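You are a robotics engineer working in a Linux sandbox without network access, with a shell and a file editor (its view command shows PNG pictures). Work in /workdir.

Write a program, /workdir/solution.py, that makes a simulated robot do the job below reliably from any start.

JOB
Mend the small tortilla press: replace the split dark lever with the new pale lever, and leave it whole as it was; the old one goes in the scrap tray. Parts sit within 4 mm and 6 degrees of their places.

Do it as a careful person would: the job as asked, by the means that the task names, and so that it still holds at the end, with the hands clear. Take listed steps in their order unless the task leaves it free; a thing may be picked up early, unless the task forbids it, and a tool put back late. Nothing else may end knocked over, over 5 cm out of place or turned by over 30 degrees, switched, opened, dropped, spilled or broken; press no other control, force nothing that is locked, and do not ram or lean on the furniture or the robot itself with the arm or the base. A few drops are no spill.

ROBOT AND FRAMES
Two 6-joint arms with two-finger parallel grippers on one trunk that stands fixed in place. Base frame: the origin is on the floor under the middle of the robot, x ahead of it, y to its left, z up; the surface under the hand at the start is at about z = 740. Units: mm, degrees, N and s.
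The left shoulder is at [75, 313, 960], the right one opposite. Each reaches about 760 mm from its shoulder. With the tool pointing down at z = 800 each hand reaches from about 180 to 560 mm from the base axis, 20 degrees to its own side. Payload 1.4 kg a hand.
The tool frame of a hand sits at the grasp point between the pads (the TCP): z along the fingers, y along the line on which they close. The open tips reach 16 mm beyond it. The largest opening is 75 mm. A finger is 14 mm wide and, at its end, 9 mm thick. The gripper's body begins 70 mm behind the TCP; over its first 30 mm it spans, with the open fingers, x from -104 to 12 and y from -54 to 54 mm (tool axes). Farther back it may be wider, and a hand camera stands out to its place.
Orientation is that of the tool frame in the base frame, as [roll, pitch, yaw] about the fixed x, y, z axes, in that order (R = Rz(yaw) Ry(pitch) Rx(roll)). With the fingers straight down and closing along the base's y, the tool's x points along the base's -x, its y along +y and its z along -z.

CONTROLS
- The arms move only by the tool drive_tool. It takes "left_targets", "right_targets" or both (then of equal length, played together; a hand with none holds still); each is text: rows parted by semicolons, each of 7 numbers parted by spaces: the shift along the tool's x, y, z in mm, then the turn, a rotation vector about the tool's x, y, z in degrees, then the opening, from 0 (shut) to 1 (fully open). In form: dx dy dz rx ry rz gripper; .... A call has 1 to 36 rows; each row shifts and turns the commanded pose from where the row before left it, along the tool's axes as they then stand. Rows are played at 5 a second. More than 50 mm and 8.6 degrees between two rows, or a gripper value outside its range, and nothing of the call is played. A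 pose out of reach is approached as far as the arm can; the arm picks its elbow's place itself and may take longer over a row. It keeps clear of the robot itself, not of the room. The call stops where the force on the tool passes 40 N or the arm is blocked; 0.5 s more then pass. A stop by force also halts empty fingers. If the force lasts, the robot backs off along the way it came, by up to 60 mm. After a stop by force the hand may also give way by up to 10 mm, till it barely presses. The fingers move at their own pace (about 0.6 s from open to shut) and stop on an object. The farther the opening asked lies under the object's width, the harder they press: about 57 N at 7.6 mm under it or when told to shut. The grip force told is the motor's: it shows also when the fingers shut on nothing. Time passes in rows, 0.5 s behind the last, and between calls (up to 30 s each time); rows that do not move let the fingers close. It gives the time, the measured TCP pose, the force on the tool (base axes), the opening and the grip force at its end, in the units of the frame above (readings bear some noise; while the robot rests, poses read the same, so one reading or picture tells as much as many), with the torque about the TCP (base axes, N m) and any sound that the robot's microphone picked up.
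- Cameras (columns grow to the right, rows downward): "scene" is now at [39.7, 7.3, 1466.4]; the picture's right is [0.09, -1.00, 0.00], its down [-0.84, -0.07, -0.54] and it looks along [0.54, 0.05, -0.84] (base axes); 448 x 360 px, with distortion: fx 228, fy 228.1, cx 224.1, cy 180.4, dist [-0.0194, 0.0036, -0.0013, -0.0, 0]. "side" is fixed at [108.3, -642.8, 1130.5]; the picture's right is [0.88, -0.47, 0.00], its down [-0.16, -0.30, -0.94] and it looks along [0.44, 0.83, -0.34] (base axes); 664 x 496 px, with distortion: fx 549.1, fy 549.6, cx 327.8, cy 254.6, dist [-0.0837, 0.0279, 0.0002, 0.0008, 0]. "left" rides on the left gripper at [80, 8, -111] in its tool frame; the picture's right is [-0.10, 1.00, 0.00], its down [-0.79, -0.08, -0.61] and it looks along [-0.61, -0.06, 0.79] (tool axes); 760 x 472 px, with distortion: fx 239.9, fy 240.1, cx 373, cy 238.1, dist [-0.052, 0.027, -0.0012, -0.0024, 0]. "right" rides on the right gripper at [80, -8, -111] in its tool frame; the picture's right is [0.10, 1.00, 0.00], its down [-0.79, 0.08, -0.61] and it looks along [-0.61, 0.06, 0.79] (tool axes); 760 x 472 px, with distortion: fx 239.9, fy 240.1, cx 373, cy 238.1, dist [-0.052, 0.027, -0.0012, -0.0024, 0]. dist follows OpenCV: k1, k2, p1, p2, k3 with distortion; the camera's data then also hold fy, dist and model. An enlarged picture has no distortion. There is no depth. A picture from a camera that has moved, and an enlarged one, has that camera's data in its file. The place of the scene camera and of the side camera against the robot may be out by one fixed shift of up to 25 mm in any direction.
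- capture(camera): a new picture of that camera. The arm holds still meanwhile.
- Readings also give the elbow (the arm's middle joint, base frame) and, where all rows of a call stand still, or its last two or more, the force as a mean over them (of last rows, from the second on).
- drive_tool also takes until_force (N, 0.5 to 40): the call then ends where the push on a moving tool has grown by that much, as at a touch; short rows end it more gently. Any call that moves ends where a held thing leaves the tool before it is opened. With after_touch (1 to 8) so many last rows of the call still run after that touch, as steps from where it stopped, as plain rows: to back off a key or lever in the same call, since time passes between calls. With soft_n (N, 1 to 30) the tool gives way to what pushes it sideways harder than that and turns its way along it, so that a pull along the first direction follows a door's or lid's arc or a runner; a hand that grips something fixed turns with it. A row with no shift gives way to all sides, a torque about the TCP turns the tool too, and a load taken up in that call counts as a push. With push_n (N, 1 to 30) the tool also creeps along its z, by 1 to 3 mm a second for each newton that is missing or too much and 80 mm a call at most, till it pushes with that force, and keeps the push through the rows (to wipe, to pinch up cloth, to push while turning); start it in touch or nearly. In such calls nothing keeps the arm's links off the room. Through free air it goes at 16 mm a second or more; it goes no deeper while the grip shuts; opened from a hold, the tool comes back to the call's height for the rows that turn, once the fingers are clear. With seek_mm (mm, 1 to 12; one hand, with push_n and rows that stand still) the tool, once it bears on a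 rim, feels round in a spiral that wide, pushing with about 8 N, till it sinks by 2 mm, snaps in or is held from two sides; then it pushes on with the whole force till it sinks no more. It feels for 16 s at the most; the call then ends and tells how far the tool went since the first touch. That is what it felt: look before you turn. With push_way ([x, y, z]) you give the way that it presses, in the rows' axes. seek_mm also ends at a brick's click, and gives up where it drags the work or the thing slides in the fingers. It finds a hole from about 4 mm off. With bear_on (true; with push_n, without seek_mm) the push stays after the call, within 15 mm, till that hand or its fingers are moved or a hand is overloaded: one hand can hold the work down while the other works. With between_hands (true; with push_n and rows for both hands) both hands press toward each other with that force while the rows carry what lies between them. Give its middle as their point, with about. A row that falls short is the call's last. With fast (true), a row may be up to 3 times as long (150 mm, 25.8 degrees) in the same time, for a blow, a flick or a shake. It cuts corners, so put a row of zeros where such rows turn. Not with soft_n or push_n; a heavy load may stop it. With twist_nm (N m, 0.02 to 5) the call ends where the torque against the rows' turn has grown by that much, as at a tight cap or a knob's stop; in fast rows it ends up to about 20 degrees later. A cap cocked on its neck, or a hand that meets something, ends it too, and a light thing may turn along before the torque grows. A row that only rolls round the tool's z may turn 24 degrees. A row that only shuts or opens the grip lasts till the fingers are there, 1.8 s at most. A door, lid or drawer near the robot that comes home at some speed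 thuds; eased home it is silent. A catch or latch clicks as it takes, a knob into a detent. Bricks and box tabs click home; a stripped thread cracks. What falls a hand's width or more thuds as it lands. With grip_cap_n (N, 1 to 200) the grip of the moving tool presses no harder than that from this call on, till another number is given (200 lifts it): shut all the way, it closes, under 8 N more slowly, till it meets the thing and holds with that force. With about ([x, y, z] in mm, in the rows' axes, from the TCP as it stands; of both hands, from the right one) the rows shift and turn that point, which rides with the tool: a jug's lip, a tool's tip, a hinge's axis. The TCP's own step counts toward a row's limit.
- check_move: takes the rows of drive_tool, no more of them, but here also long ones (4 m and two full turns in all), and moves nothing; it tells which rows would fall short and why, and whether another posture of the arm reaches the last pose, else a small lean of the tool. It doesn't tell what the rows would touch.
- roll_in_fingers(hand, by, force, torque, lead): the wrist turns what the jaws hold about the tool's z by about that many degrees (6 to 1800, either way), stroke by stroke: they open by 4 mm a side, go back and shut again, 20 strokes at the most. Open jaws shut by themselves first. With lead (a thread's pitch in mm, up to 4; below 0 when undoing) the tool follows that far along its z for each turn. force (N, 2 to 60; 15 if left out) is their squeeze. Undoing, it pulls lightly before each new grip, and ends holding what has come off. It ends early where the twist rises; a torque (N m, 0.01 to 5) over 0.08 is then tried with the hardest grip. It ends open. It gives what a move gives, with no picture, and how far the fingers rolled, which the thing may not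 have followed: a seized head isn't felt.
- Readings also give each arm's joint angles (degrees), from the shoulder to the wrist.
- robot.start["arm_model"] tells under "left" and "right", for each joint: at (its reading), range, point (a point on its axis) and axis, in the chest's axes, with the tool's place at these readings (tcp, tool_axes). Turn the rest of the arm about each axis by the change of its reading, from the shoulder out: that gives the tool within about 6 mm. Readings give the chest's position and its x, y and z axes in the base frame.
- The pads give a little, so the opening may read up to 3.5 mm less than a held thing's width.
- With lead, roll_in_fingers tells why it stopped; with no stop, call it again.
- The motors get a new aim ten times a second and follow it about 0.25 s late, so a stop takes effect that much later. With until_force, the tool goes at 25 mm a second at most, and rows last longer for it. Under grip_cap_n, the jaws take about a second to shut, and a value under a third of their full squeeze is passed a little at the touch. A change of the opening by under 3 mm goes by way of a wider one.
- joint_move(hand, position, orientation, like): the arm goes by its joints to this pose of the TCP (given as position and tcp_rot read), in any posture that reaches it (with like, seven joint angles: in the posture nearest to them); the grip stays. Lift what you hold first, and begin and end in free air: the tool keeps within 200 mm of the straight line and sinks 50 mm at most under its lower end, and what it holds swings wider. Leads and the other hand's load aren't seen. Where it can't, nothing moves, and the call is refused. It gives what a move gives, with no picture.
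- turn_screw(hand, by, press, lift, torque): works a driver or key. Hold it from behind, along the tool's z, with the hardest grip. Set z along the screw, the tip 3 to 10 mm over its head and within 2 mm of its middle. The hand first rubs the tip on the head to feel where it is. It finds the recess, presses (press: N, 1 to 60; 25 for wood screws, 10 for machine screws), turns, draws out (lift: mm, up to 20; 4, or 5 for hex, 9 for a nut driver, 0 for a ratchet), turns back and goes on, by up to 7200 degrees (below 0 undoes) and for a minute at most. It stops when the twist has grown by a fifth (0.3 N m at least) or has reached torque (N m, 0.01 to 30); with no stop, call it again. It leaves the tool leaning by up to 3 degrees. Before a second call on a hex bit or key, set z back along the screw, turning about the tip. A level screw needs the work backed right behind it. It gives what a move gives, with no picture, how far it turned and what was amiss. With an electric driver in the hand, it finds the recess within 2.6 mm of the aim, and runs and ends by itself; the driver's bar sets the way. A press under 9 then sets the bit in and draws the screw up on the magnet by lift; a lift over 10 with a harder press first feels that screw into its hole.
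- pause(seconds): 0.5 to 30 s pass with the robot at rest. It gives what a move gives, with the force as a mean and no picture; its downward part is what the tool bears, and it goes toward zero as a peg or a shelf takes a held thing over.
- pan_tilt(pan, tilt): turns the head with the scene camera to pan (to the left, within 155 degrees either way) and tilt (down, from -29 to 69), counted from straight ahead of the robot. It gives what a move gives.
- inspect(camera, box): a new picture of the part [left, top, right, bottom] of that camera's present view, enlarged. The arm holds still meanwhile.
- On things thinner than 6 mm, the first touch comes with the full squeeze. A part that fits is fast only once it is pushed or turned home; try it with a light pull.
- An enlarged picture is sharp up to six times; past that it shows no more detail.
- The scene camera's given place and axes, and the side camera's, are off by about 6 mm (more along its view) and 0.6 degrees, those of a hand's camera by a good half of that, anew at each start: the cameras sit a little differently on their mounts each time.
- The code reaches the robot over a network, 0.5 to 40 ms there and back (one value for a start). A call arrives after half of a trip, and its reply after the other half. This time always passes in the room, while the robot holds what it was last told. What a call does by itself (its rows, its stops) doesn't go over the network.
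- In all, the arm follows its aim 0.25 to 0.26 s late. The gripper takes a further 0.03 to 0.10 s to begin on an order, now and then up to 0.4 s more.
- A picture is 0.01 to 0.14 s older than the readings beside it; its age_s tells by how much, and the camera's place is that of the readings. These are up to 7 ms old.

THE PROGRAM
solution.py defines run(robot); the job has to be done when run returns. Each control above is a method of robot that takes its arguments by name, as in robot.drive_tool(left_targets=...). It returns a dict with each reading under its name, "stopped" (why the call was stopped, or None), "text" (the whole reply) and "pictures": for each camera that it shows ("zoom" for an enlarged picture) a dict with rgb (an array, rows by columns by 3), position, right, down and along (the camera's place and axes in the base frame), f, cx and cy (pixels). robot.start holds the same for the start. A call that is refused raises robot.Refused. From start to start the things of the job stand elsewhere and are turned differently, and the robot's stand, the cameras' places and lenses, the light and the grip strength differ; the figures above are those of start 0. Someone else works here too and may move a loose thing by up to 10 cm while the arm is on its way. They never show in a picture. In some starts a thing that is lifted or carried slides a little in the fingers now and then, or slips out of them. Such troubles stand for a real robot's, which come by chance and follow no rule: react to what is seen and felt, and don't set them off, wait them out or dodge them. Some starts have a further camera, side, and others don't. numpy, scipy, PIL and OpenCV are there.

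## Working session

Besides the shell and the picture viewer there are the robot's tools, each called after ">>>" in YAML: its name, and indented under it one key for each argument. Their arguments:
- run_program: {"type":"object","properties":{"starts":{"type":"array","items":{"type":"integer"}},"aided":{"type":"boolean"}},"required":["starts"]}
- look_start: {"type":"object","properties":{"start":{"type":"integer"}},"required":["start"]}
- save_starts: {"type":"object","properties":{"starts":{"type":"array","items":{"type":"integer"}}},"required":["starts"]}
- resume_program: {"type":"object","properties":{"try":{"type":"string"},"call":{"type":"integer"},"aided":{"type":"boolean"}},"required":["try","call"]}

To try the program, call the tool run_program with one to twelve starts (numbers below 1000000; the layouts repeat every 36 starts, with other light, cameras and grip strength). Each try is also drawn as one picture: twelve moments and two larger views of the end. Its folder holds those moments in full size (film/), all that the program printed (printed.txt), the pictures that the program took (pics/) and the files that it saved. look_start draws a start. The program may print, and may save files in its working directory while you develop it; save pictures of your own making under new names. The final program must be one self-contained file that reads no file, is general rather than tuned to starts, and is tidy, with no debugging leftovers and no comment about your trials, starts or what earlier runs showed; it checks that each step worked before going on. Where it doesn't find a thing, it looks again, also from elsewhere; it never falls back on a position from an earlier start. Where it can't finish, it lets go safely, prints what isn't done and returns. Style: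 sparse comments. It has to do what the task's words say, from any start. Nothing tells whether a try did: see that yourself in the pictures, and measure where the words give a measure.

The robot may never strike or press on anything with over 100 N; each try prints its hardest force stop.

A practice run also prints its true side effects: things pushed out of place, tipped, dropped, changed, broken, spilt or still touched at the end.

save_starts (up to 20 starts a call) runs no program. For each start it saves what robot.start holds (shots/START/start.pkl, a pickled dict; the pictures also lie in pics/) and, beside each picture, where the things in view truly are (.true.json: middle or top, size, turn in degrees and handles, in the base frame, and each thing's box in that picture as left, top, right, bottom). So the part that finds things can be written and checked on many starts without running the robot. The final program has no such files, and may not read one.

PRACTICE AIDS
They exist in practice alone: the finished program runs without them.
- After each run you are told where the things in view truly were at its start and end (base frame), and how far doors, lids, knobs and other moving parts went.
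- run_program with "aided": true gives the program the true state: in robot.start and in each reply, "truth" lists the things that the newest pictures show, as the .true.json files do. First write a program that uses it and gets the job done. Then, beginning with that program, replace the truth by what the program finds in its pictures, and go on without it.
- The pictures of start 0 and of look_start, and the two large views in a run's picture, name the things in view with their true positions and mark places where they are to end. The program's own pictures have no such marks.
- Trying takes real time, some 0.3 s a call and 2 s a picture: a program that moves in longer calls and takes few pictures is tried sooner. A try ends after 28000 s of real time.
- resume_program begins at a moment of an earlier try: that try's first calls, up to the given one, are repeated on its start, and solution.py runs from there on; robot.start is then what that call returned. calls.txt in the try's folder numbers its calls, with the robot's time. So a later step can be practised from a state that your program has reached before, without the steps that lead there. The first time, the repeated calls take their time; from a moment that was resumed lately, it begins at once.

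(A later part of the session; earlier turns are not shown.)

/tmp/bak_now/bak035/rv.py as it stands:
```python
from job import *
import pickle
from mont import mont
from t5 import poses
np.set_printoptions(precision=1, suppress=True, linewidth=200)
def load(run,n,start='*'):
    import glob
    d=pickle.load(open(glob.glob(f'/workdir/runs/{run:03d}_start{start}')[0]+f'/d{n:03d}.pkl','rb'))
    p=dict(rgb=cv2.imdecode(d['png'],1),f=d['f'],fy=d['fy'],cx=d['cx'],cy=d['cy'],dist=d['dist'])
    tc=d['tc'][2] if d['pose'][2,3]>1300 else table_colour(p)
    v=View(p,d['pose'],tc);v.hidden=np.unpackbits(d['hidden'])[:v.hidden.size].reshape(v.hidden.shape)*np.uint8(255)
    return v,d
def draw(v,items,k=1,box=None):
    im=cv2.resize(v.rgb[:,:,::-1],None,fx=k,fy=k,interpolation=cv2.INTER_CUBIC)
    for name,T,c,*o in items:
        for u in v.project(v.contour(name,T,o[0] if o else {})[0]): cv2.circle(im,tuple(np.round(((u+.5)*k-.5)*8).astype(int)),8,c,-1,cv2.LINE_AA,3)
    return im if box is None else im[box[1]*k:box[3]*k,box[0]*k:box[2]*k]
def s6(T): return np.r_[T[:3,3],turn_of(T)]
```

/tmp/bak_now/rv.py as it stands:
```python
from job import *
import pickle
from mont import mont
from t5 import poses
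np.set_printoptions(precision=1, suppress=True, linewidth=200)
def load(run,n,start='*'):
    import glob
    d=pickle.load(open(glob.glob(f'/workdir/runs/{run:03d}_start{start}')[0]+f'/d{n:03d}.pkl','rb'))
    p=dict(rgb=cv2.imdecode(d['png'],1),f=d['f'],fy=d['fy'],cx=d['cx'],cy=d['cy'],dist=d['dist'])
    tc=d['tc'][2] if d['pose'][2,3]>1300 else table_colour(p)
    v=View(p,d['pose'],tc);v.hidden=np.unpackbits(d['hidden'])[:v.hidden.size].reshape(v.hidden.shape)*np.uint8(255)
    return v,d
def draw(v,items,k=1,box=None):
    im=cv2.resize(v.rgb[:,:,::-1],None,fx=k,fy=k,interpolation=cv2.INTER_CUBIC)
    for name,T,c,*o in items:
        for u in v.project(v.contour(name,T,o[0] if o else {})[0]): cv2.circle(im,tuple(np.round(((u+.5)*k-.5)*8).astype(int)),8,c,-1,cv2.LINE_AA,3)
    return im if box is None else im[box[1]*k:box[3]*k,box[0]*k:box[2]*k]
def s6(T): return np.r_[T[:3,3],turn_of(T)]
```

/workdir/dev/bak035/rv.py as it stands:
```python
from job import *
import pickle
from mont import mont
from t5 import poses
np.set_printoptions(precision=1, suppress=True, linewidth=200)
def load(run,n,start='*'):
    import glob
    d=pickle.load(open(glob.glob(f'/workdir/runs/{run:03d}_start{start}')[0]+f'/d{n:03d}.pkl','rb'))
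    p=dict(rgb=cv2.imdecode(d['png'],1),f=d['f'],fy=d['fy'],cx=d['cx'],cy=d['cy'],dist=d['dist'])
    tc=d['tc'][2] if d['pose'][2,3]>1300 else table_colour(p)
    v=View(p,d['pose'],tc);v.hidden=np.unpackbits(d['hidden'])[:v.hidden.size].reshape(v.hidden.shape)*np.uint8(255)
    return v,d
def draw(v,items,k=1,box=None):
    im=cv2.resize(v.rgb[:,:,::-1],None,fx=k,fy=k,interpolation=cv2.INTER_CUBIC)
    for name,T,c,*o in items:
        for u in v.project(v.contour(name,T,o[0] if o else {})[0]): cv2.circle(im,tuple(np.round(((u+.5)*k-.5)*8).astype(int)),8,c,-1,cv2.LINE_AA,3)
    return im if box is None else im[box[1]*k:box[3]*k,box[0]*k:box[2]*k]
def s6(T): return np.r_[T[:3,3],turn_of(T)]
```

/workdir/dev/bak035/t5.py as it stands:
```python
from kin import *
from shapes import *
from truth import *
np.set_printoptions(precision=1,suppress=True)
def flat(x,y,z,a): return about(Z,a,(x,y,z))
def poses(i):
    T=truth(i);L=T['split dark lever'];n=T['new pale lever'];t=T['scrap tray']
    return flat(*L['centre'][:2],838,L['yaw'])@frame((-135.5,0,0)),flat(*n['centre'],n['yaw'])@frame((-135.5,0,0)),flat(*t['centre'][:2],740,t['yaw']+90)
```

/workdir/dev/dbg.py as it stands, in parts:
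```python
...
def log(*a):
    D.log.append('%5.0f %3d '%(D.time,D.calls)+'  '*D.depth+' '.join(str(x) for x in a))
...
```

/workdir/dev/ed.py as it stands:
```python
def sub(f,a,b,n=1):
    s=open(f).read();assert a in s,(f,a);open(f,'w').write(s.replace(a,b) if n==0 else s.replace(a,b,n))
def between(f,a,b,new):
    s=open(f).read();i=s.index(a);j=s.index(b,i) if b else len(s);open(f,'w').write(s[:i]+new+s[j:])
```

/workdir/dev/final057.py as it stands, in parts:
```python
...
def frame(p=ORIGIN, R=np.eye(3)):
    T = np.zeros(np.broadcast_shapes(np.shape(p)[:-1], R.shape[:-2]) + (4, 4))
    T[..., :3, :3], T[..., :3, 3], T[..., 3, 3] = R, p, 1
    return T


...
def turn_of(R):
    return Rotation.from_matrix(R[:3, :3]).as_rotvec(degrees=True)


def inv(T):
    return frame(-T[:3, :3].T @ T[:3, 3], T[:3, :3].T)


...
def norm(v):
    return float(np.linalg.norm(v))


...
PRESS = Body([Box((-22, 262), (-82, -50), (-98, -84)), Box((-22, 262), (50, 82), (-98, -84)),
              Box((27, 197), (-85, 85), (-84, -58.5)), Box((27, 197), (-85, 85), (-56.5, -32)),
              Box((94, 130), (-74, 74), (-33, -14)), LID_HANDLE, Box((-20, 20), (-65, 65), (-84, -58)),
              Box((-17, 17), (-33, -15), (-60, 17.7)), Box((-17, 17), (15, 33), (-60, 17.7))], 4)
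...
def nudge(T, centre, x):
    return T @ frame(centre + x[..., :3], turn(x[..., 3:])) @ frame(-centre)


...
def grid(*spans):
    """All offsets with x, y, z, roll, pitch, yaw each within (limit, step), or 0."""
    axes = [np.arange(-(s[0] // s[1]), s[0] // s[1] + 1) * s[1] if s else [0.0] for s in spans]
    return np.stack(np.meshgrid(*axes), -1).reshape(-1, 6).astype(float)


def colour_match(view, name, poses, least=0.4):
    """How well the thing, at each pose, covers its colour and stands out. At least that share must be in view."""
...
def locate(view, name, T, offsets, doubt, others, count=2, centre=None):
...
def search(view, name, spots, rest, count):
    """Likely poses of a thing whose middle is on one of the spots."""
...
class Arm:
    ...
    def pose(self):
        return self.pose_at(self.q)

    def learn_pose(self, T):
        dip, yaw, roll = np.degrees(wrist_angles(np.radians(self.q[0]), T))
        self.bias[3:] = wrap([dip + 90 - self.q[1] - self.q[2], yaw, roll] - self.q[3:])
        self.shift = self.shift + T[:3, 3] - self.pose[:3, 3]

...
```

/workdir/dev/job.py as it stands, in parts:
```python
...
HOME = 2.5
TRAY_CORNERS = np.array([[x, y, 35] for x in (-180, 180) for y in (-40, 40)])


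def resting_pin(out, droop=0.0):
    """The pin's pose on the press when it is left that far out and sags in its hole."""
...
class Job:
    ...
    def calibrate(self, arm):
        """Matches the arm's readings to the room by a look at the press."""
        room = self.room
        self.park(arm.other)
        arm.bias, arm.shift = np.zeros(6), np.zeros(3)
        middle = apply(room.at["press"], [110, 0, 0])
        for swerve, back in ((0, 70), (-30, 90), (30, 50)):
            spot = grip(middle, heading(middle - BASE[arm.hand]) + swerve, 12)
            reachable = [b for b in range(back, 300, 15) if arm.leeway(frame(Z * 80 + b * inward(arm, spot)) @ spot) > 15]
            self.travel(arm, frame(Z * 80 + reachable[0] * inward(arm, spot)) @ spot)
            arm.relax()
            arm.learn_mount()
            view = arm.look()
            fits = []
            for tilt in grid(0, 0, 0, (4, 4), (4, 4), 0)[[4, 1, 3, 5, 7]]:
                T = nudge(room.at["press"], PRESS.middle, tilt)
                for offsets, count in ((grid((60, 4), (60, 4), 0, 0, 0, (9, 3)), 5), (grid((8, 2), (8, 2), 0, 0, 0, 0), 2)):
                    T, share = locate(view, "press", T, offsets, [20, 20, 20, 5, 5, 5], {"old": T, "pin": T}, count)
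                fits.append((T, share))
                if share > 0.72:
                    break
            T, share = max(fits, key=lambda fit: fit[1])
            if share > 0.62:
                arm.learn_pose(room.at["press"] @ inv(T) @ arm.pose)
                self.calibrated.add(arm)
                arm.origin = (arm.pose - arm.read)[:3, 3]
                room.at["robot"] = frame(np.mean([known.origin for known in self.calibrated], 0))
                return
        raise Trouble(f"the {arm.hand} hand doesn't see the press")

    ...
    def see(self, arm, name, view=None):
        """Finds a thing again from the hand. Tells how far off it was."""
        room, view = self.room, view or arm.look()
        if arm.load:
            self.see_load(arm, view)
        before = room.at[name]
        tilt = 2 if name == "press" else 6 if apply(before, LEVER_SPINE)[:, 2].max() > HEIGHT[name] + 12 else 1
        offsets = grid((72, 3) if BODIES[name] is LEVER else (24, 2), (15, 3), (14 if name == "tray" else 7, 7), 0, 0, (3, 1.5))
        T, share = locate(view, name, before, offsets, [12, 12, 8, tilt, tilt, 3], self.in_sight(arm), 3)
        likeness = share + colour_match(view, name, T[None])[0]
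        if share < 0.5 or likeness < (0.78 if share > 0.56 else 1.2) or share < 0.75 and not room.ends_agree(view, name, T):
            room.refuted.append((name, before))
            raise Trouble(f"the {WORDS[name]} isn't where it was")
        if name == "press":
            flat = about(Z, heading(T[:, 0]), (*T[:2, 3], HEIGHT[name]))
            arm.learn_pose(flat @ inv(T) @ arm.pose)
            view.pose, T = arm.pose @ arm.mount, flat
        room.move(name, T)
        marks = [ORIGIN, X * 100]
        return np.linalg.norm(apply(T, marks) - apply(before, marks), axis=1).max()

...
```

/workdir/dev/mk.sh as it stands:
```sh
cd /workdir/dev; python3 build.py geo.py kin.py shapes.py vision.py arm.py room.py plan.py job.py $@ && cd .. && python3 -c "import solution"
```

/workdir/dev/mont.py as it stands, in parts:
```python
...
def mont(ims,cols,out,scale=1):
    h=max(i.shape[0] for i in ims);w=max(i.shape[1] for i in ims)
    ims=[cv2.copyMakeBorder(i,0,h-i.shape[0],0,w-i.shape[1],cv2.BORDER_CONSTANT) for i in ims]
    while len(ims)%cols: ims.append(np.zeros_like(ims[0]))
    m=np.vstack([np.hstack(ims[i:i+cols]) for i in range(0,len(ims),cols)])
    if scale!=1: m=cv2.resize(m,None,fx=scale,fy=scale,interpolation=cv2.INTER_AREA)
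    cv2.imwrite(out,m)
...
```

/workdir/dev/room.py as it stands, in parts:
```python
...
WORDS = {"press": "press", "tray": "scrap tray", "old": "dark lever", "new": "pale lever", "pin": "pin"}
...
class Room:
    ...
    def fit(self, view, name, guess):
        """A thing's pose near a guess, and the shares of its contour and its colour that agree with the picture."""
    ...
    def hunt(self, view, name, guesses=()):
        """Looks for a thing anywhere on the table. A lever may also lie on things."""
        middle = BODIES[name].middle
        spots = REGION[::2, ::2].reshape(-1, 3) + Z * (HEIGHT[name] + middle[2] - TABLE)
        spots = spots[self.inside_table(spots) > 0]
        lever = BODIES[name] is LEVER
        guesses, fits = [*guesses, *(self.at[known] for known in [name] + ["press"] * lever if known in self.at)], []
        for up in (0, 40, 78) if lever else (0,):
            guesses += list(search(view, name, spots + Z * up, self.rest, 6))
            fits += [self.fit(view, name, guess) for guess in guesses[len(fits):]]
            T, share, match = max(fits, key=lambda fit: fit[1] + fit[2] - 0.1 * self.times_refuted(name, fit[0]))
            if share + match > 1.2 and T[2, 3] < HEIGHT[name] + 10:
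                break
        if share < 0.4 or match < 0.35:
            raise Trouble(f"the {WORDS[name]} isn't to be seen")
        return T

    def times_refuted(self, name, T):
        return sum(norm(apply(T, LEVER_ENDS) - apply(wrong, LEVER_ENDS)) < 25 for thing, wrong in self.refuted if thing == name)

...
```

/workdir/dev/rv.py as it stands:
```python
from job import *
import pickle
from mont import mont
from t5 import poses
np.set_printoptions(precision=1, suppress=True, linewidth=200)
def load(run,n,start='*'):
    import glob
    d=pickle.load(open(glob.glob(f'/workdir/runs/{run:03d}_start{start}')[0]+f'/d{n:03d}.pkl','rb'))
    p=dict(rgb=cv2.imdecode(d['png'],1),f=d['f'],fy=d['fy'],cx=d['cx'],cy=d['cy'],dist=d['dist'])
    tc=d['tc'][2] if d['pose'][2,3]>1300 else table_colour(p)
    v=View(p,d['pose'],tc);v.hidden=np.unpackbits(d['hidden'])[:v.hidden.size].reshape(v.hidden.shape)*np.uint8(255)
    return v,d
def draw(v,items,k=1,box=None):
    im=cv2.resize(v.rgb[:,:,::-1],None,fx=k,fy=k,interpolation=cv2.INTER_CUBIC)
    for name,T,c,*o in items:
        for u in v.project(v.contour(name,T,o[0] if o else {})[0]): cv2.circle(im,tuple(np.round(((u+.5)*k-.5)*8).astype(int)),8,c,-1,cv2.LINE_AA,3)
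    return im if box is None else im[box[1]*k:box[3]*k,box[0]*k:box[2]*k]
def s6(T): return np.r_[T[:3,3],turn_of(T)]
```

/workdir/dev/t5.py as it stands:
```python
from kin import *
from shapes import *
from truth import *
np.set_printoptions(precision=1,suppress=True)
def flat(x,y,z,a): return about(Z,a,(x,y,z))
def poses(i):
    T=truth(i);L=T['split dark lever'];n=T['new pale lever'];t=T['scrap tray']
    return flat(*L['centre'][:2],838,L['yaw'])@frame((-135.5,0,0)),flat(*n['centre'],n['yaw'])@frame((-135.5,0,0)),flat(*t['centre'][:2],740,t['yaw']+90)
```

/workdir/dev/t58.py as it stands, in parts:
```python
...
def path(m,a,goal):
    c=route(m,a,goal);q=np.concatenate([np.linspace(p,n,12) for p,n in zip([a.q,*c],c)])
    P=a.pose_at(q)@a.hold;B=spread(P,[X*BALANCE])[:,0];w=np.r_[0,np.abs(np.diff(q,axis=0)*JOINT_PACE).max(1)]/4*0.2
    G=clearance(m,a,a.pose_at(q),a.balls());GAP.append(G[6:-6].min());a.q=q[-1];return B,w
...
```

View /tmp/m.png

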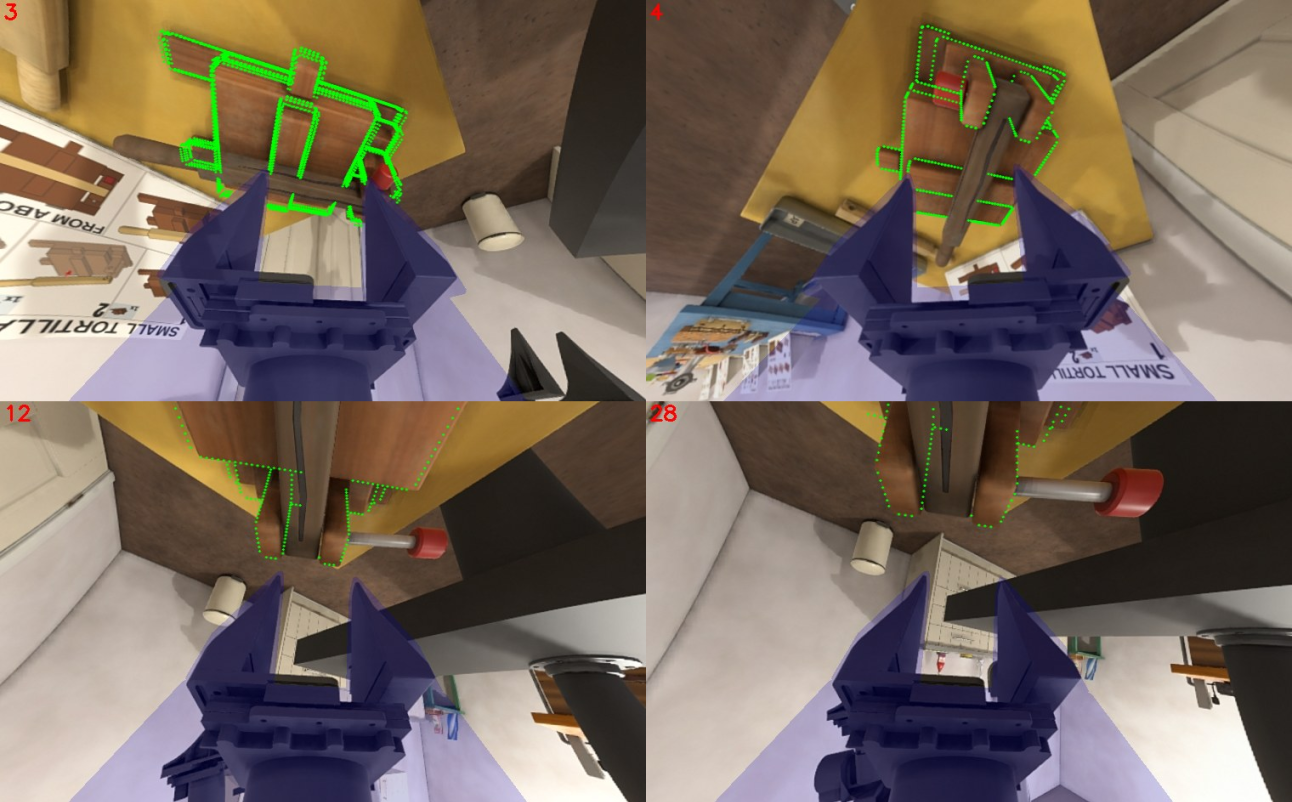

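```bash
cd /workdir/dev; cat > t61.py <<'E'
from rv import *
import glob,re,sys
from multiprocessing import Pool
C=[];K=[]
for f in sorted(glob.glob('/workdir/runs/0[56][0-9]_*/log.txt')+glob.glob('/workdir/runs/04[0-7]_*/log.txt')):
    run,st=map(int,re.findall(r'(\d+)_start(\d+)',f)[0]);cal=None;seen=set()
    for l in open(f):
        if ' calibrate ' in l and '!!' not in l: cal=[l.split()[-1],{}]
        m=re.search(r'#(\d+) press q([\d.]+) c(\S+) d (\S+) (\S+) (\S+)',l)
        if m and cal: cal[1][m[1]]=max(cal[1].get(m[1],0),float(m[2]))
        elif m and m[1] not in seen: seen.add(m[1]);C.append((float(m[2]),run,st,int(m[1]),round(norm([float(m[i]) for i in (4,5,6)]))))
        if cal and (' bias ' in l or '!!' in l): K.append((list(cal[1].values()),run,st,cal[0]));cal=None
C.sort();K.sort()
def one(c):
    q,run,st,n,dd=c
    v,d=load(run,n,st)
    if v.pose[2,3]>1300: return ''
    before=d['at']['press'];others=dict(d['others'])
    if d['name']!='press':
        others={k:T for k,T in d['at'].items() if k in WORDS};others[d['name']]=d['T']
    G=grid((24,2),(15,3),(7,7),0,0,(3,1.5))
    T,s=locate(v,'press',before,G,[12,12,8,2,2,3],others,3)
    o=f'{run} {st} #{n} q{q} d{dd} | {s:.2f} {colour_match(v,"press",T[None])[0]:.2f} {s6(inv(before)@T)}'
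    for k in others:
        if k=='pin' or k==d['name']!='press' and 0 or k in('old','new') and k in d['at'] and norm((others[k]-before)[:3,3])<25: others[k]=T@inv(before)@others[k]
    T2,s=locate(v,'press',T,grid((6,2),(6,2),(7,7),0,0,(1.5,1.5)),[12,12,8,2,2,3],others,2)
    o+=f' | {s:.2f} {colour_match(v,"press",T2[None])[0]:.2f} {s6(inv(T)@T2)}'
    return o
if __name__=='__main__':
    print(len(K),[k for k in K if max(k[0])<0.7 or len(k[0])>1]);print(np.percentile([max(k[0]) for k in K],[1,5,10,25,50,75])*100)
    print(len(C),np.percentile([c[0] for c in C],[0.1,1,5,25,50])*100)
    for o in Pool(2).map(one,[c for c in C if not(c[2]==299 and c[3]>30)][:36]): print(o)
E
time python3 t61.py
```

```text
266 [([0.41, 0.42, 0.4], 61, 299, 'right'), ([0.45, 0.43, 0.43], 61, 299, 'right'), ([0.61, 0.69], 61, 302, 'left'), ([0.61, 0.71], 46, 194, 'left'), ([0.64], 40, 112, 'left'), ([0.64], 61, 299, 'right'), ([0.66], 40, 117, 'left'), ([0.66], 41, 121, 'left'), ([0.66], 42, 138, 'left'), ([0.66], 55, 225, 'left'), ([0.66], 55, 230, 'left'), ([0.67], 55, 226, 'left'), ([0.68], 42, 143, 'left'), ([0.68], 46, 197, 'left'), ([0.68], 46, 199, 'left'), ([0.68], 56, 235, 'left'), ([0.68], 58, 262, 'left'), ([0.68], 58, 280, 'left'), ([0.68], 61, 300, 'left'), ([0.69], 40, 118, 'left'), ([0.69], 41, 122, 'left'), ([0.69], 42, 133, 'left'), ([0.69], 42, 136, 'left'), ([0.69], 43, 163, 'left'), ([0.69], 46, 193, 'left'), ([0.69], 47, 211, 'left'), ([0.69], 47, 215, 'left')]
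[64. 68. 70. 73. 76. 80.]
3931 [49.9 64.  69.  74.  77. ]
61 299 #12 q0.44 d12 | 0.45 0.46 [ 2.9 11.8  3.9 -0.2 -0.2 -1.9] | 0.47 0.47 [ 0.2 -1.   0.1 -1.6  0.2  0.8]
61 299 #16 q0.45 d12 | 0.46 0.47 [ 2.6 11.8  3.  -0.   0.4 -2.1] | 0.50 0.48 [ 0.1  0.   0.3 -0.1  0.   0.1]
61 299 #20 q0.48 d10 | 0.48 0.53 [ 2.7  8.6  3.1 -0.5  0.1 -1.6] | 0.68 0.49 [-0.7  0.9 -1.5 -2.1  0.2  1.1]
61 299 #24 q0.49 d13 | 0.49 0.18 [ 3.2 12.6  3.4 -0.4 -0.4 -1.3] | 0.55 0.19 [-0.1 -0.  -0.  -0.1 -0.   0.1]
41 126 #12 q0.5 d7 | 0.68 0.51 [ 0.7  1.7  0.2  0.7 -0.2  0.2] | 0.69 0.51 [-0.1 -0.1  0.   0.  -0.1  0. ]
40 114 #12 q0.53 d7 | 0.68 0.53 [ 0.7  0.3 -0.   0.2 -0.2 -0.2] | 0.69 0.53 [-0. -0.  0.  0. -0. -0.]
61 299 #28 q0.53 d13 | 0.53 0.06 [ 1.4 12.8  3.2 -0.4 -0.3 -3.1] | 0.62 0.09 [-0.3 -0.1 -0.3 -0.4 -0.   0.3]
40 114 #16 q0.57 d2 | 0.69 0.60 [ 1.1  0.6  0.6  0.1 -0.2 -0.2] | 0.70 0.60 [ 0.3 -0.2  0.   0.1  0.   0. ]
50 215 #47 q0.57 d17 | 0.61 0.02 [-3.8 -7.6 -7.1  0.   0.   2.6] | 0.67 0.02 [ 0.1  0.5 -0.   0.1  0.  -0.2]
54 219 #32 q0.59 d4 | 0.59 0.70 [-1.8 -3.1 -1.9  0.4 -0.3  0.1] | 0.58 0.69 [-0.3 -0.4 -0.   0.3 -0.2  0. ]
54 220 #47 q0.59 d2 | 0.59 0.77 [ 0.2 -0.2 -1.9 -0.2  0.1 -0.3] | 0.59 0.77 [ 0.  0. -0. -0.  0. -0.]
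40 117 #76 q0.6 d2 | 0.59 0.78 [-1.1 -0.5 -1.8 -0.  -0.  -0.7] | 0.61 0.78 [-0.2 -0.6  0.   0.3 -0.1  0.1]
53 219 #54 q0.6 d2 | 0.60 0.74 [ 0.8 -1.1 -1.6 -0.3  0.2  0.3] | 0.60 0.74 [ 0.  0. -0. -0.  0.  0.]
55 228 #32 q0.6 d3 | 0.61 0.57 [ 1.1  2.2 -0.6  0.1  0.1 -0. ] | 0.61 0.58 [ 0. -0. -0.  0.  0.  0.]
56 233 #42 q0.6 d2 | 0.59 0.76 [ 1.  -0.3 -2.   0.2 -0.  -0.6] | 0.68 0.76 [-0.6 -1.4 -0.4  0.8 -0.3  0.3]
40 111 #47 q0.61 d3 | 0.61 0.77 [ 1.6 -1.2 -2.4  0.2  0.2  0.5] | 0.67 0.76 [-0.1 -1.4  0.   0.8 -0.1  0.3]
54 219 #59 q0.61 d3 | 0.61 0.74 [ 1.7 -1.2 -1.8  0.1  0.2  0.2] | 0.61 0.74 [ 0.  0. -0.  0.  0.  0.]
40 112 #21 q0.62 d2 | 0.62 0.65 [-0.  -1.1  1.1  0.4  0.4  0.2] | 0.66 0.65 [ 0.2 -0.3 -0.1  0.4  0.1 -0. ]
43 166 #65 q0.62 d2 | 0.62 0.74 [-0.5 -0.5 -1.7 -0.2  0.  -0.2] | 0.62 0.74 [ 0.  0. -0. -0.  0. -0.]
53 219 #5 q0.62 d2 | 0.62 0.74 [-0.8 -1.8  0.4  0.1  0.2 -0.3] | 0.63 0.74 [ 0.1  0.  -0.2 -0.   0.   0. ]
58 291 #44 q0.62 d3 | 0.61 0.69 [ 1.9 -1.2 -2.1 -0.2  0.   0.2] | 0.61 0.69 [ 0.   0.  -0.1 -0.   0.   0. ]
40 117 #70 q0.63 d3 | 0.63 0.78 [-1.3 -0.7 -2.2  0.4  0.3 -0.6] | 0.64 0.78 [-0.  -0.  -0.1  0.  -0.  -0. ]
46 202 #43 q0.63 d1 | 0.63 0.75 [-0.3 -0.7 -0.8 -0.   0.   0.1] | 0.63 0.75 [ 0.1  0.2  0.  -0.1  0.  -0. ]
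53 219 #31 q0.63 d2 | 0.63 0.47 [ 1.5 -1.6 -1.1 -0.  -0.1 -0. ] | 0.63 0.47 [ 0.1  0.1 -0.1 -0.  -0.  -0. ]
53 219 #48 q0.63 d4 | 0.63 0.79 [ 1.1 -2.7 -2.   0.2 -0.3  0.5] | 0.64 0.79 [-0.  -0.  -0.1  0.  -0.   0. ]
55 228 #42 q0.63 d3 | 0.63 0.78 [-2.6 -1.8 -0.1  0.3  0.5 -0.8] | 0.65 0.78 [-0.1 -0.1  0.1  0.1  0.  -0.1]
40 112 #37 q0.64 d3 | 0.64 0.77 [-0.1 -2.1 -2.2  0.7 -0.2 -0.2] | 0.65 0.77 [ 0.  -0.3 -0.1  0.2 -0.   0.1]
40 114 #48 q0.64 d3 | 0.64 0.76 [-0.1 -2.2 -1.3 -0.2  0.1  0.3] | 0.65 0.76 [-0.1 -0.   0.1 -0.  -0.   0. ]
41 130 #46 q0.64 d2 | 0.64 0.73 [-0.5 -1.6 -0.1  0.4  0.   0. ] | 0.64 0.73 [ 0.1 -0.  -0.1  0.   0.   0. ]
42 141 #12 q0.64 d4 | 0.64 0.70 [-3.1  2.  -0.6  0.6 -0.5  0.2] | 0.64 0.70 [-0.1 -0.  -0.1  0.1 -0.1 -0. ]
46 197 #59 q0.64 d3 | 0.64 0.66 [ 0.6 -2.4 -1.3  0.1 -0.2 -0.5] | 0.65 0.66 [ 0.1 -0.8 -0.1  0.4  0.   0.2]
46 198 #43 q0.64 d5 | 0.64 0.87 [-4.3  0.3 -1.9  1.1  1.  -0.2] | 0.72 0.87 [-0.1 -0.4  0.3  0.2  0.   0. ]
46 202 #29 q0.64 d1 | 0.64 0.49 [ 0.3 -0.1  0.5  0.3  0.1 -0.4] | 0.64 0.50 [-0.2 -0.2 -0.2  0.1 -0.1  0. ]
47 209 #31 q0.64 d2 | 0.64 0.52 [1.7 0.8 0.1 0.1 0.1 0.1] | 0.63 0.53 [-0.   0.1 -0.  -0.1 -0.  -0. ]
53 219 #35 q0.64 d3 | 0.64 0.60 [ 1.4 -2.6 -1.5  0.  -0.2  0.1] | 0.64 0.60 [ 0.   0.1 -0.1 -0.   0.  -0. ]
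54 219 #52 q0.64 d5 | 0.64 0.81 [ 1.   0.5 -4.1  0.6 -0.3  0.4] | 0.65 0.81 [-0.1 -0.4 -0.1  0.3 -0.1  0. ]
real	0m33.249s
user	0m54.542s
sys	0m3.380s
```

```bash
cd /workdir/dev; cat > t62.py <<'E'
from rv import *
import sys
run,st,n=map(int,sys.argv[1:4])
v,d=load(run,n,st);P=d['at']['press'];R=[]
g=np.random.default_rng(0)
for k in range(40):
    T=nudge(P,PRESS.middle,np.r_[0,0,g.uniform(-15,15),g.uniform(-6,6,2),0])
    for offsets,count in ((grid((60,4),(60,4),0,0,0,(9,3)),5),(grid((8,2),(8,2),0,0,0,0),2)):
        T,s=locate(v,'press',T,offsets,[20,20,20,5,5,5],{'old':T,'pin':T},count)
    R.append((s,T))
R.sort(key=lambda r:-r[0])
for s,T in R[:14]: print('%.2f'%s,s6(frame(-PRESS.middle)@inv(P)@T@frame(PRESS.middle)))
mont([draw(v,[('press',T,(0,255,0),{'old':T,'pin':T})],3,(160,0,520,280)) for s,T in (R[0],R[20])],1,'/tmp/m.png',0.8)
E
time python3 t62.py 61 299 3
```

```text
0.80 [ 24.3  -9.  -12.   -6.9   2.   -3.4]
0.79 [ 24.3  -9.1 -12.   -6.8   2.   -3.4]
0.63 [ 24.3 -11.9  -9.7  -2.6   1.4  -3.6]
0.60 [ 24.4 -16.9  -7.1   4.    0.6  -3.8]
0.59 [ 24.3 -17.3  -6.1   4.1   0.8  -3.8]
0.59 [ 24.3 -17.2  -6.3   4.1   0.8  -3.8]
0.59 [ 24.4 -16.9  -7.2   4.    0.6  -3.8]
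0.59 [ 24.3 -17.2  -6.5   4.    0.8  -3.8]
0.58 [ 24.4 -15.   -7.6   1.2   1.2  -3.6]
0.58 [ 24.4 -15.   -7.7   1.2   1.1  -3.7]
0.58 [ 23.7 -16.5  -8.2   4.    2.2  -3.4]
0.58 [ 24.4 -14.9  -7.7   1.1   1.2  -3.6]
0.58 [ 23.8 -16.7  -7.8   4.    2.1  -3.4]
0.58 [ 24.4 -14.9  -7.7   1.1   1.2  -3.6]
real	1m3.259s
user	1m2.954s
sys	0m4.988s
```

View /tmp/m.png

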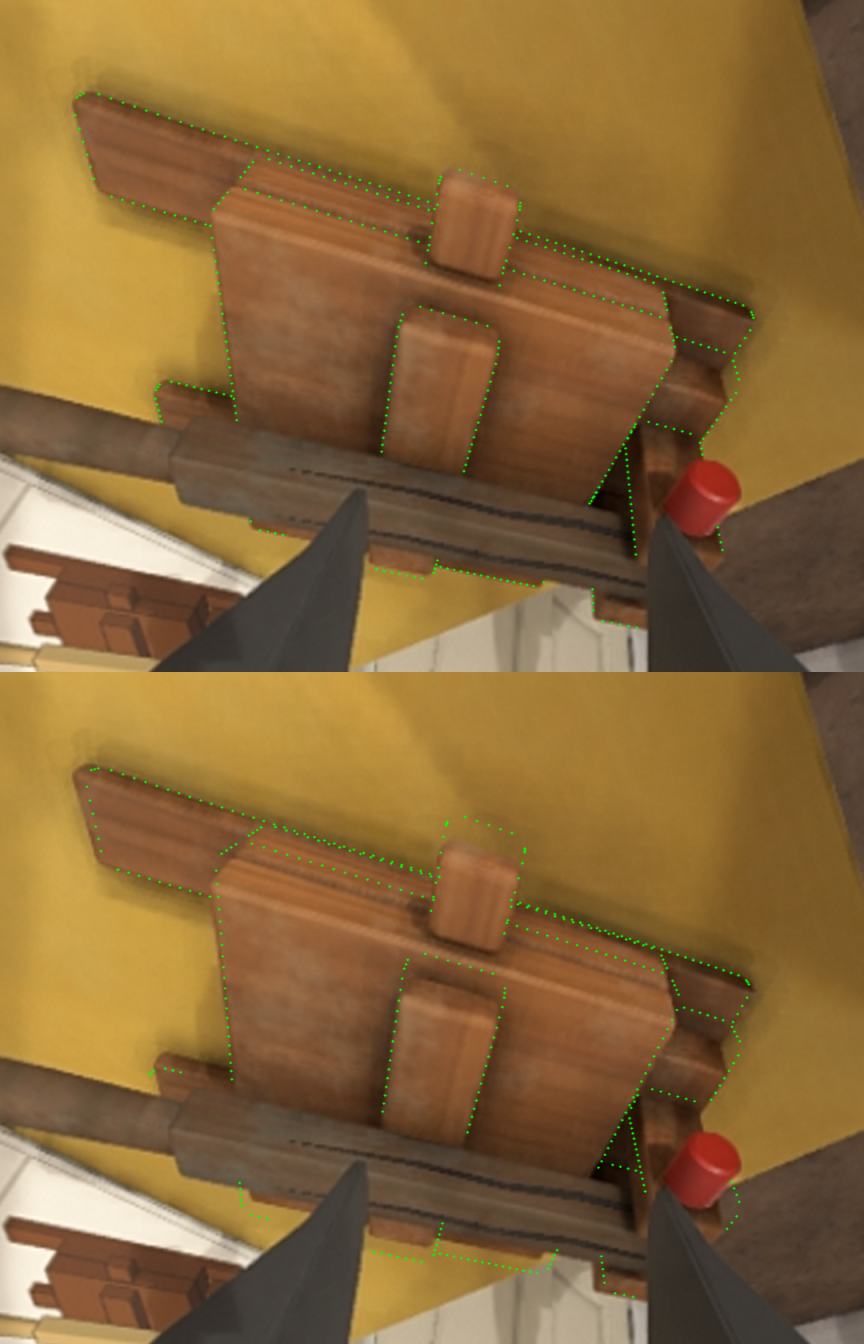

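```bash
cd /workdir/dev; cat > t63.py <<'E'
from rv import *
import glob,re,sys,time
from multiprocessing import Pool
K=[]
for f in sorted(glob.glob('/workdir/runs/0[56][0-9]_*/log.txt')+glob.glob('/workdir/runs/04[0-7]_*/log.txt')):
    run,st=map(int,re.findall(r'(\d+)_start(\d+)',f)[0]);cal=None
    for l in open(f):
        if ' calibrate ' in l and '!!' not in l: cal=[l.split()[-1],{}]
        m=re.search(r'#(\d+) press q([\d.]+)',l)
        if m and cal: cal[1][m[1]]=max(cal[1].get(m[1],0),float(m[2]))
        if cal and (' bias ' in l or '!!' in l): K+=[(q,run,st,int(n),cal[0]) for n,q in cal[1].items() if not(st==299 and int(n)>20)];cal=None
K.sort()
def old(v,P):
    fits=[]
    for tilt in grid(0,0,0,(4,4),(4,4),0)[[4,1,3,5,7]]:
        T=nudge(P,PRESS.middle,tilt)
        for offsets,count in ((grid((60,4),(60,4),0,0,0,(9,3)),5),(grid((8,2),(8,2),0,0,0,0),2)):
            T,s=locate(v,'press',T,offsets,[20,20,20,5,5,5],{'old':T,'pin':T},count)
        fits.append((T,s))
        if s>0.72: break
    return max(fits,key=lambda f:f[1])
def new(v,P):
    fits=[]
    for tilt in grid(0,0,0,(5,5),(5,5),0)[[4,1,3,5,7]]:
        T=nudge(P,PRESS.middle,tilt)
        for offsets,count in ((grid((60,4),(60,4),0,0,0,(9,3)),5),(grid((6,3),(9,3),(8,4),(6,3),(6,3),0),5),(grid((8,2),(8,2),0,0,0,0),2)):
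            T,s=locate(v,'press',T,offsets,[20,20,20,5,5,5],{'old':T,'pin':T},count)
        fits.append((T,s))
        if s>0.72: break
    return *max(fits,key=lambda f:f[1]),len(fits)
def one(c):
    q,run,st,n,h=c
    v,d=load(run,n,st);P=d['at']['press']
    T,s=old(v,P);t=time.time();T2,s2,k=new(v,P);M=frame(PRESS.middle)
    return f'{run} {st} #{n} {h[0]} q{q} | {s:.2f} | {s2:.2f} n{k} {time.time()-t:.0f}s d{s6(inv(T@M)@T2@M)} tilt {s6(inv(P)@T2)[3:]}',s,s2,norm(turn_of(inv(T)@T2))
if __name__=='__main__':
    R=Pool(2).map(one,K[:int(sys.argv[1])],1)
    for r in R:
        if abs(r[1]-r[2])>0.015 or r[3]>0.8: print(r[0])
    print(len(R),np.mean([r[1:] for r in R],0)*100,K[int(sys.argv[1])-1])
E
time python3 t63.py 110
```

```text
Still running in the background as job /tmp/bash_jobs.1000/dd5de623c484 (pid 6986).
```

```bash
cat /tmp/bash_jobs.1000/dd5de623c484/stdout /tmp/bash_jobs.1000/dd5de623c484/stderr
```

```text
61 299 #3 r q0.64 | 0.64 | 0.80 n1 3s d[-0.2  2.9 -2.1 -4.2  0.3  0.2] tilt [-6.9  2.  -3.4]
42 136 #3 r q0.75 | 0.75 | 0.76 n1 2s d[-0.3  0.1 -0.8  0.3  0.4  0.1] tilt [ 0.3  2.9 -3.1]
110 [71.2 71.4  6. ] (0.75, 42, 136, 3, 'right')

real	13m17.557s
user	22m58.288s
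sys	1m59.092s
```

```bash
cd /workdir/dev; cat > /tmp/p4.py <<'E'
import sys; sys.path.insert(0,'/workdir/dev')
from ed import *
sub('job.py','''        for swerve, back in ((0, 70), (-30, 90), (30, 50)):
''','''        for swerve, back in np.roll([(0, 70), (-30, 90), (30, 50)], room.setbacks, 0):
''')
sub('job.py','''            for tilt in grid(0, 0, 0, (4, 4), (4, 4), 0)[[4, 1, 3, 5, 7]]:''','''            for tilt in grid(0, 0, 0, (5, 5), (5, 5), 0)[[4, 1, 3, 5, 7]]:''')
sub('job.py','''                for offsets, count in ((grid((60, 4), (60, 4), 0, 0, 0, (9, 3)), 5), (grid((8, 2), (8, 2), 0, 0, 0, 0), 2)):
''','''                for offsets, count in FIRST_SIGHT:
''')
sub('job.py','''TRAY_CORNERS = np.array([[x, y, 35] for x in (-180, 180) for y in (-40, 40)])
''','''TRAY_CORNERS = np.array([[x, y, 35] for x in (-180, 180) for y in (-40, 40)])
FIRST_SIGHT = [(grid((60, 4), (60, 4), 0, 0, 0, (9, 3)), 5), (grid((6, 3), (9, 3), (8, 4), (6, 3), (6, 3), 0), 5),
               (grid((8, 2), (8, 2), 0, 0, 0, 0), 2)]
''')
sub('job.py','''            room.refuted.append((name, before))
''','''            room.refuted.append((name, before))
            if room.times_refuted(name, before) > 1:
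                self.calibrated.discard(arm)
''')
sub('room.py','- 0.1 * self.times_refuted(name, fit[0]))','- 0.1 * lever * self.times_refuted(name, fit[0]))')
E
python3 /tmp/p4.py; cat > e18.py <<'E'
from dbg import *
_cal=Job.calibrate
def _c(self,arm):
    _cal(self,arm)
    if not hasattr(arm,'spoilt'):
        arm.spoilt=1;P=self.room.at['press'];k=int(self.right.lens['f']*1e3)%4
        if arm.hand=='right' or k==3: arm.learn_pose(nudge(P,PRESS.middle,np.r_[0,3,-3,(5,-5,4,4)[k],0,0])@inv(P)@arm.pose);print('spoilt',arm.hand,k)
Job.calibrate=_c
E
sh mk.sh dbg.py e18.py
```

```text
(no output)
```

>>> run_program:
  starts: [299,9,12,21,28,32]
  aided: true

```text
start 299: the program ran to its end; ended at 872 s after 457 calls; force stops 0; side effects: none; picture: runs/062_start299/film.png
truly, at the start (base frame, mm): small tortilla press middle [442.0, 5.0, 798.0], turned -56.0 degrees; new pale lever middle [517.0, -234.0, 754.0], turned 2.0 degrees; red-knobbed pivot pin middle [368.0, 100.0, 838.0], turned -56.0 degrees; split dark lever middle [451.0, -8.0, 838.0], turned -56.0 degrees; mend tray top [462.0, -350.0, 744.0], turned -90.0 degrees; small tortilla press lid middle [436.0, 11.0, 797.0], turned to -0.0 degrees (shut 0.0, open 105.0); scrap tray middle [462.0, -350.0, 757.0], turned -90.0 degrees
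truly, at the end (base frame, mm): small tortilla press middle [443.0, 6.0, 798.0], turned -56.0 degrees; new pale lever middle [452.0, -7.0, 838.0], turned -56.0 degrees; red-knobbed pivot pin middle [369.0, 101.0, 838.0], turned -56.0 degrees; split dark lever middle [468.0, -340.0, 758.0], turned -180.0 degrees; mend tray top [462.0, -348.0, 744.0], turned -90.0 degrees; scrap tray middle [462.0, -348.0, 757.0], turned -90.0 degrees
truly, parts that move: small tortilla press lid turns from 0 (shut) to 105 (open) degrees: -0 at the start, -0 to -0 on the way, -0 at the end
spoilt right 0
t185 scrap Setback: the scrap tray isn't where it was.
t272 scrap Setback: the scrap tray isn't where it was.
t585 seat Setback: the lever doesn't go between the cheeks.
Done: the pale lever is pinned in the press and the dark one lies in the scrap tray.

start 9: the program ran to its end; ended at 927 s after 455 calls; force stops 0; side effects: none; picture: runs/062_start9/film.png
truly, at the start (base frame, mm): small tortilla press middle [496.0, 57.0, 798.0], turned -80.0 degrees; new pale lever middle [536.0, -139.0, 754.0], turned 4.0 degrees; red-knobbed pivot pin middle [466.0, 174.0, 838.0], turned -80.0 degrees; split dark lever middle [499.0, 42.0, 838.0], turned -80.0 degrees; mend tray top [512.0, -250.0, 744.0], turned -90.0 degrees; small tortilla press lid middle [492.0, 65.0, 797.0], turned to -0.0 degrees (shut 0.0, open 105.0); scrap tray middle [512.0, -250.0, 757.0], turned -90.0 degrees
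truly, at the end (base frame, mm): small tortilla press middle [496.0, 57.0, 798.0], turned -80.0 degrees; new pale lever middle [501.0, 42.0, 838.0], turned -79.0 degrees; red-knobbed pivot pin middle [466.0, 174.0, 838.0], turned -80.0 degrees; split dark lever middle [536.0, -250.0, 758.0], turned 179.0 degrees; mend tray top [512.0, -250.0, 744.0], turned -90.0 degrees; scrap tray middle [512.0, -250.0, 757.0], turned -90.0 degrees
truly, parts that move: small tortilla press lid turns from 0 (shut) to 105 (open) degrees: -0 at the start, -0 to -0 on the way, -0 at the end
spoilt right 0
t163 grasp Setback: the dark lever isn't where it was.
t227 shove Setback: the dark lever had to be shoved free.
t348 lift Setback: the dark lever doesn't come up.
t420 grasp Setback: the hand doesn't get to the dark lever.
t493 scrap Setback: the scrap tray isn't where it was.
t622 grasp Setback: the pale lever isn't where it was.
Done: the pale lever is pinned in the press and the dark one lies in the scrap tray.

start 12: the program ran to its end; ended at 414 s after 206 calls; force stops 0; side effects: none; picture: runs/062_start12/film.png
truly, at the start (base frame, mm): small tortilla press middle [369.0, 54.0, 798.0], turned -89.0 degrees; new pale lever middle [418.0, -159.0, 754.0], turned -171.0 degrees; red-knobbed pivot pin middle [358.0, 174.0, 838.0], turned -89.0 degrees; split dark lever middle [370.0, 39.0, 838.0], turned -89.0 degrees; mend tray top [412.0, -300.0, 744.0], turned -90.0 degrees; small tortilla press lid middle [367.0, 62.0, 797.0], turned to -0.0 degrees (shut 0.0, open 105.0); scrap tray middle [412.0, -300.0, 757.0], turned -90.0 degrees
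truly, at the end (base frame, mm): small tortilla press middle [369.0, 54.0, 798.0], turned -89.0 degrees; new pale lever middle [369.0, 39.0, 838.0], turned -89.0 degrees; red-knobbed pivot pin middle [358.0, 174.0, 838.0], turned -89.0 degrees; split dark lever middle [413.0, -302.0, 758.0], turned 180.0 degrees; mend tray top [412.0, -300.0, 744.0], turned -90.0 degrees; scrap tray middle [412.0, -300.0, 757.0], turned -90.0 degrees
truly, parts that move: small tortilla press lid turns from 0 (shut) to 105 (open) degrees: -0 at the start, -0 to -0 on the way, -0 at the end
spoilt right 0
t128 grasp Setback: the press isn't where it was.
Done: the pale lever is pinned in the press and the dark one lies in the scrap tray.

start 21: the program ran to its end; ended at 609 s after 282 calls; force stops 0; side effects: none; picture: runs/062_start21/film.png
truly, at the start (base frame, mm): small tortilla press middle [501.0, 98.0, 798.0], turned -42.0 degrees; new pale lever middle [513.0, -103.0, 754.0], turned 0.0 degrees; red-knobbed pivot pin middle [406.0, 173.0, 838.0], turned -42.0 degrees; split dark lever middle [512.0, 88.0, 838.0], turned -42.0 degrees; mend tray top [462.0, -250.0, 744.0], turned -90.0 degrees; small tortilla press lid middle [493.0, 102.0, 797.0], turned to -0.0 degrees (shut 0.0, open 105.0); scrap tray middle [462.0, -250.0, 757.0], turned -90.0 degrees
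truly, at the end (base frame, mm): small tortilla press middle [501.0, 98.0, 798.0], turned -42.0 degrees; new pale lever middle [512.0, 88.0, 838.0], turned -43.0 degrees; red-knobbed pivot pin middle [406.0, 173.0, 838.0], turned -42.0 degrees; split dark lever middle [464.0, -251.0, 758.0], turned 0.0 degrees; mend tray top [462.0, -250.0, 744.0], turned -90.0 degrees; scrap tray middle [462.0, -250.0, 757.0], turned -90.0 degrees
truly, parts that move: small tortilla press lid turns from 0 (shut) to 105 (open) degrees: -0 at the start, -0 to -0 on the way, -0 at the end
spoilt right 0
t190 scrap Setback: the scrap tray isn't where it was.
t262 grasp Setback: the dark lever isn't where it was.
t318 grasp Setback: the dark lever isn't where it was.
Done: the pale lever is pinned in the press and the dark one lies in the scrap tray.

start 28: the program ran to its end; ended at 907 s after 428 calls; force stops 0; side effects: none; picture: runs/062_start28/film.png
truly, at the start (base frame, mm): small tortilla press middle [479.0, 64.0, 798.0], turned -73.0 degrees; new pale lever middle [546.0, -175.0, 754.0], turned -2.0 degrees; red-knobbed pivot pin middle [436.0, 176.0, 838.0], turned -73.0 degrees; split dark lever middle [483.0, 49.0, 838.0], turned -73.0 degrees; mend tray top [512.0, -300.0, 744.0], turned -90.0 degrees; small tortilla press lid middle [475.0, 71.0, 797.0], turned to -0.0 degrees (shut 0.0, open 105.0); scrap tray middle [512.0, -300.0, 757.0], turned -90.0 degrees
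truly, at the end (base frame, mm): small tortilla press middle [480.0, 65.0, 798.0], turned -73.0 degrees; new pale lever middle [485.0, 50.0, 838.0], turned -73.0 degrees; red-knobbed pivot pin middle [436.0, 177.0, 838.0], turned -73.0 degrees; split dark lever middle [516.0, -299.0, 758.0], turned -180.0 degrees; mend tray top [513.0, -300.0, 744.0], turned -90.0 degrees; scrap tray middle [513.0, -300.0, 757.0], turned -90.0 degrees
truly, parts that move: small tortilla press lid turns from 0 (shut) to 105 (open) degrees: -0 at the start, -0 to -0 on the way, -0 at the end
spoilt right 0
t172 grasp Setback: the dark lever isn't where it was.
t246 grasp Setback: the hand doesn't get to the dark lever.
t340 scrap Setback: the scrap tray isn't where it was.
t427 scrap Setback: the scrap tray isn't where it was.
t508 scrap Setback: the scrap tray isn't where it was.
Done: the pale lever is pinned in the press and the dark one lies in the scrap tray.

start 32: the program ran to its end; ended at 779 s after 421 calls; force stops 0; side effects: none; picture: runs/062_start32/film.png
truly, at the start (base frame, mm): small tortilla press middle [504.0, 104.0, 798.0], turned -97.0 degrees; new pale lever middle [440.0, -124.0, 754.0], turned 6.0 degrees; red-knobbed pivot pin middle [511.0, 224.0, 838.0], turned -97.0 degrees; split dark lever middle [502.0, 88.0, 838.0], turned -97.0 degrees; mend tray top [462.0, -250.0, 744.0], turned -90.0 degrees; scrap tray middle [462.0, -250.0, 757.0], turned -90.0 degrees; small tortilla press lid middle [503.0, 112.0, 797.0], turned to -0.0 degrees (shut 0.0, open 105.0)
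truly, at the end (base frame, mm): small tortilla press middle [504.0, 104.0, 798.0], turned -97.0 degrees; new pale lever middle [501.0, 88.0, 838.0], turned -98.0 degrees; red-knobbed pivot pin middle [511.0, 224.0, 838.0], turned -97.0 degrees; split dark lever middle [462.0, -249.0, 758.0], turned 180.0 degrees; mend tray top [462.0, -250.0, 744.0], turned -90.0 degrees; scrap tray middle [462.0, -250.0, 757.0], turned -90.0 degrees
truly, parts that move: small tortilla press lid turns from 0 (shut) to 105 (open) degrees: -0 at the start, -0 to -0 on the way, -0 at the end
spoilt right 0
t194 scrap Setback: the scrap tray isn't where it was.
t285 scrap Setback: the scrap tray isn't where it was.
Done: the pale lever is pinned in the press and the dark one lies in the scrap tray.
```

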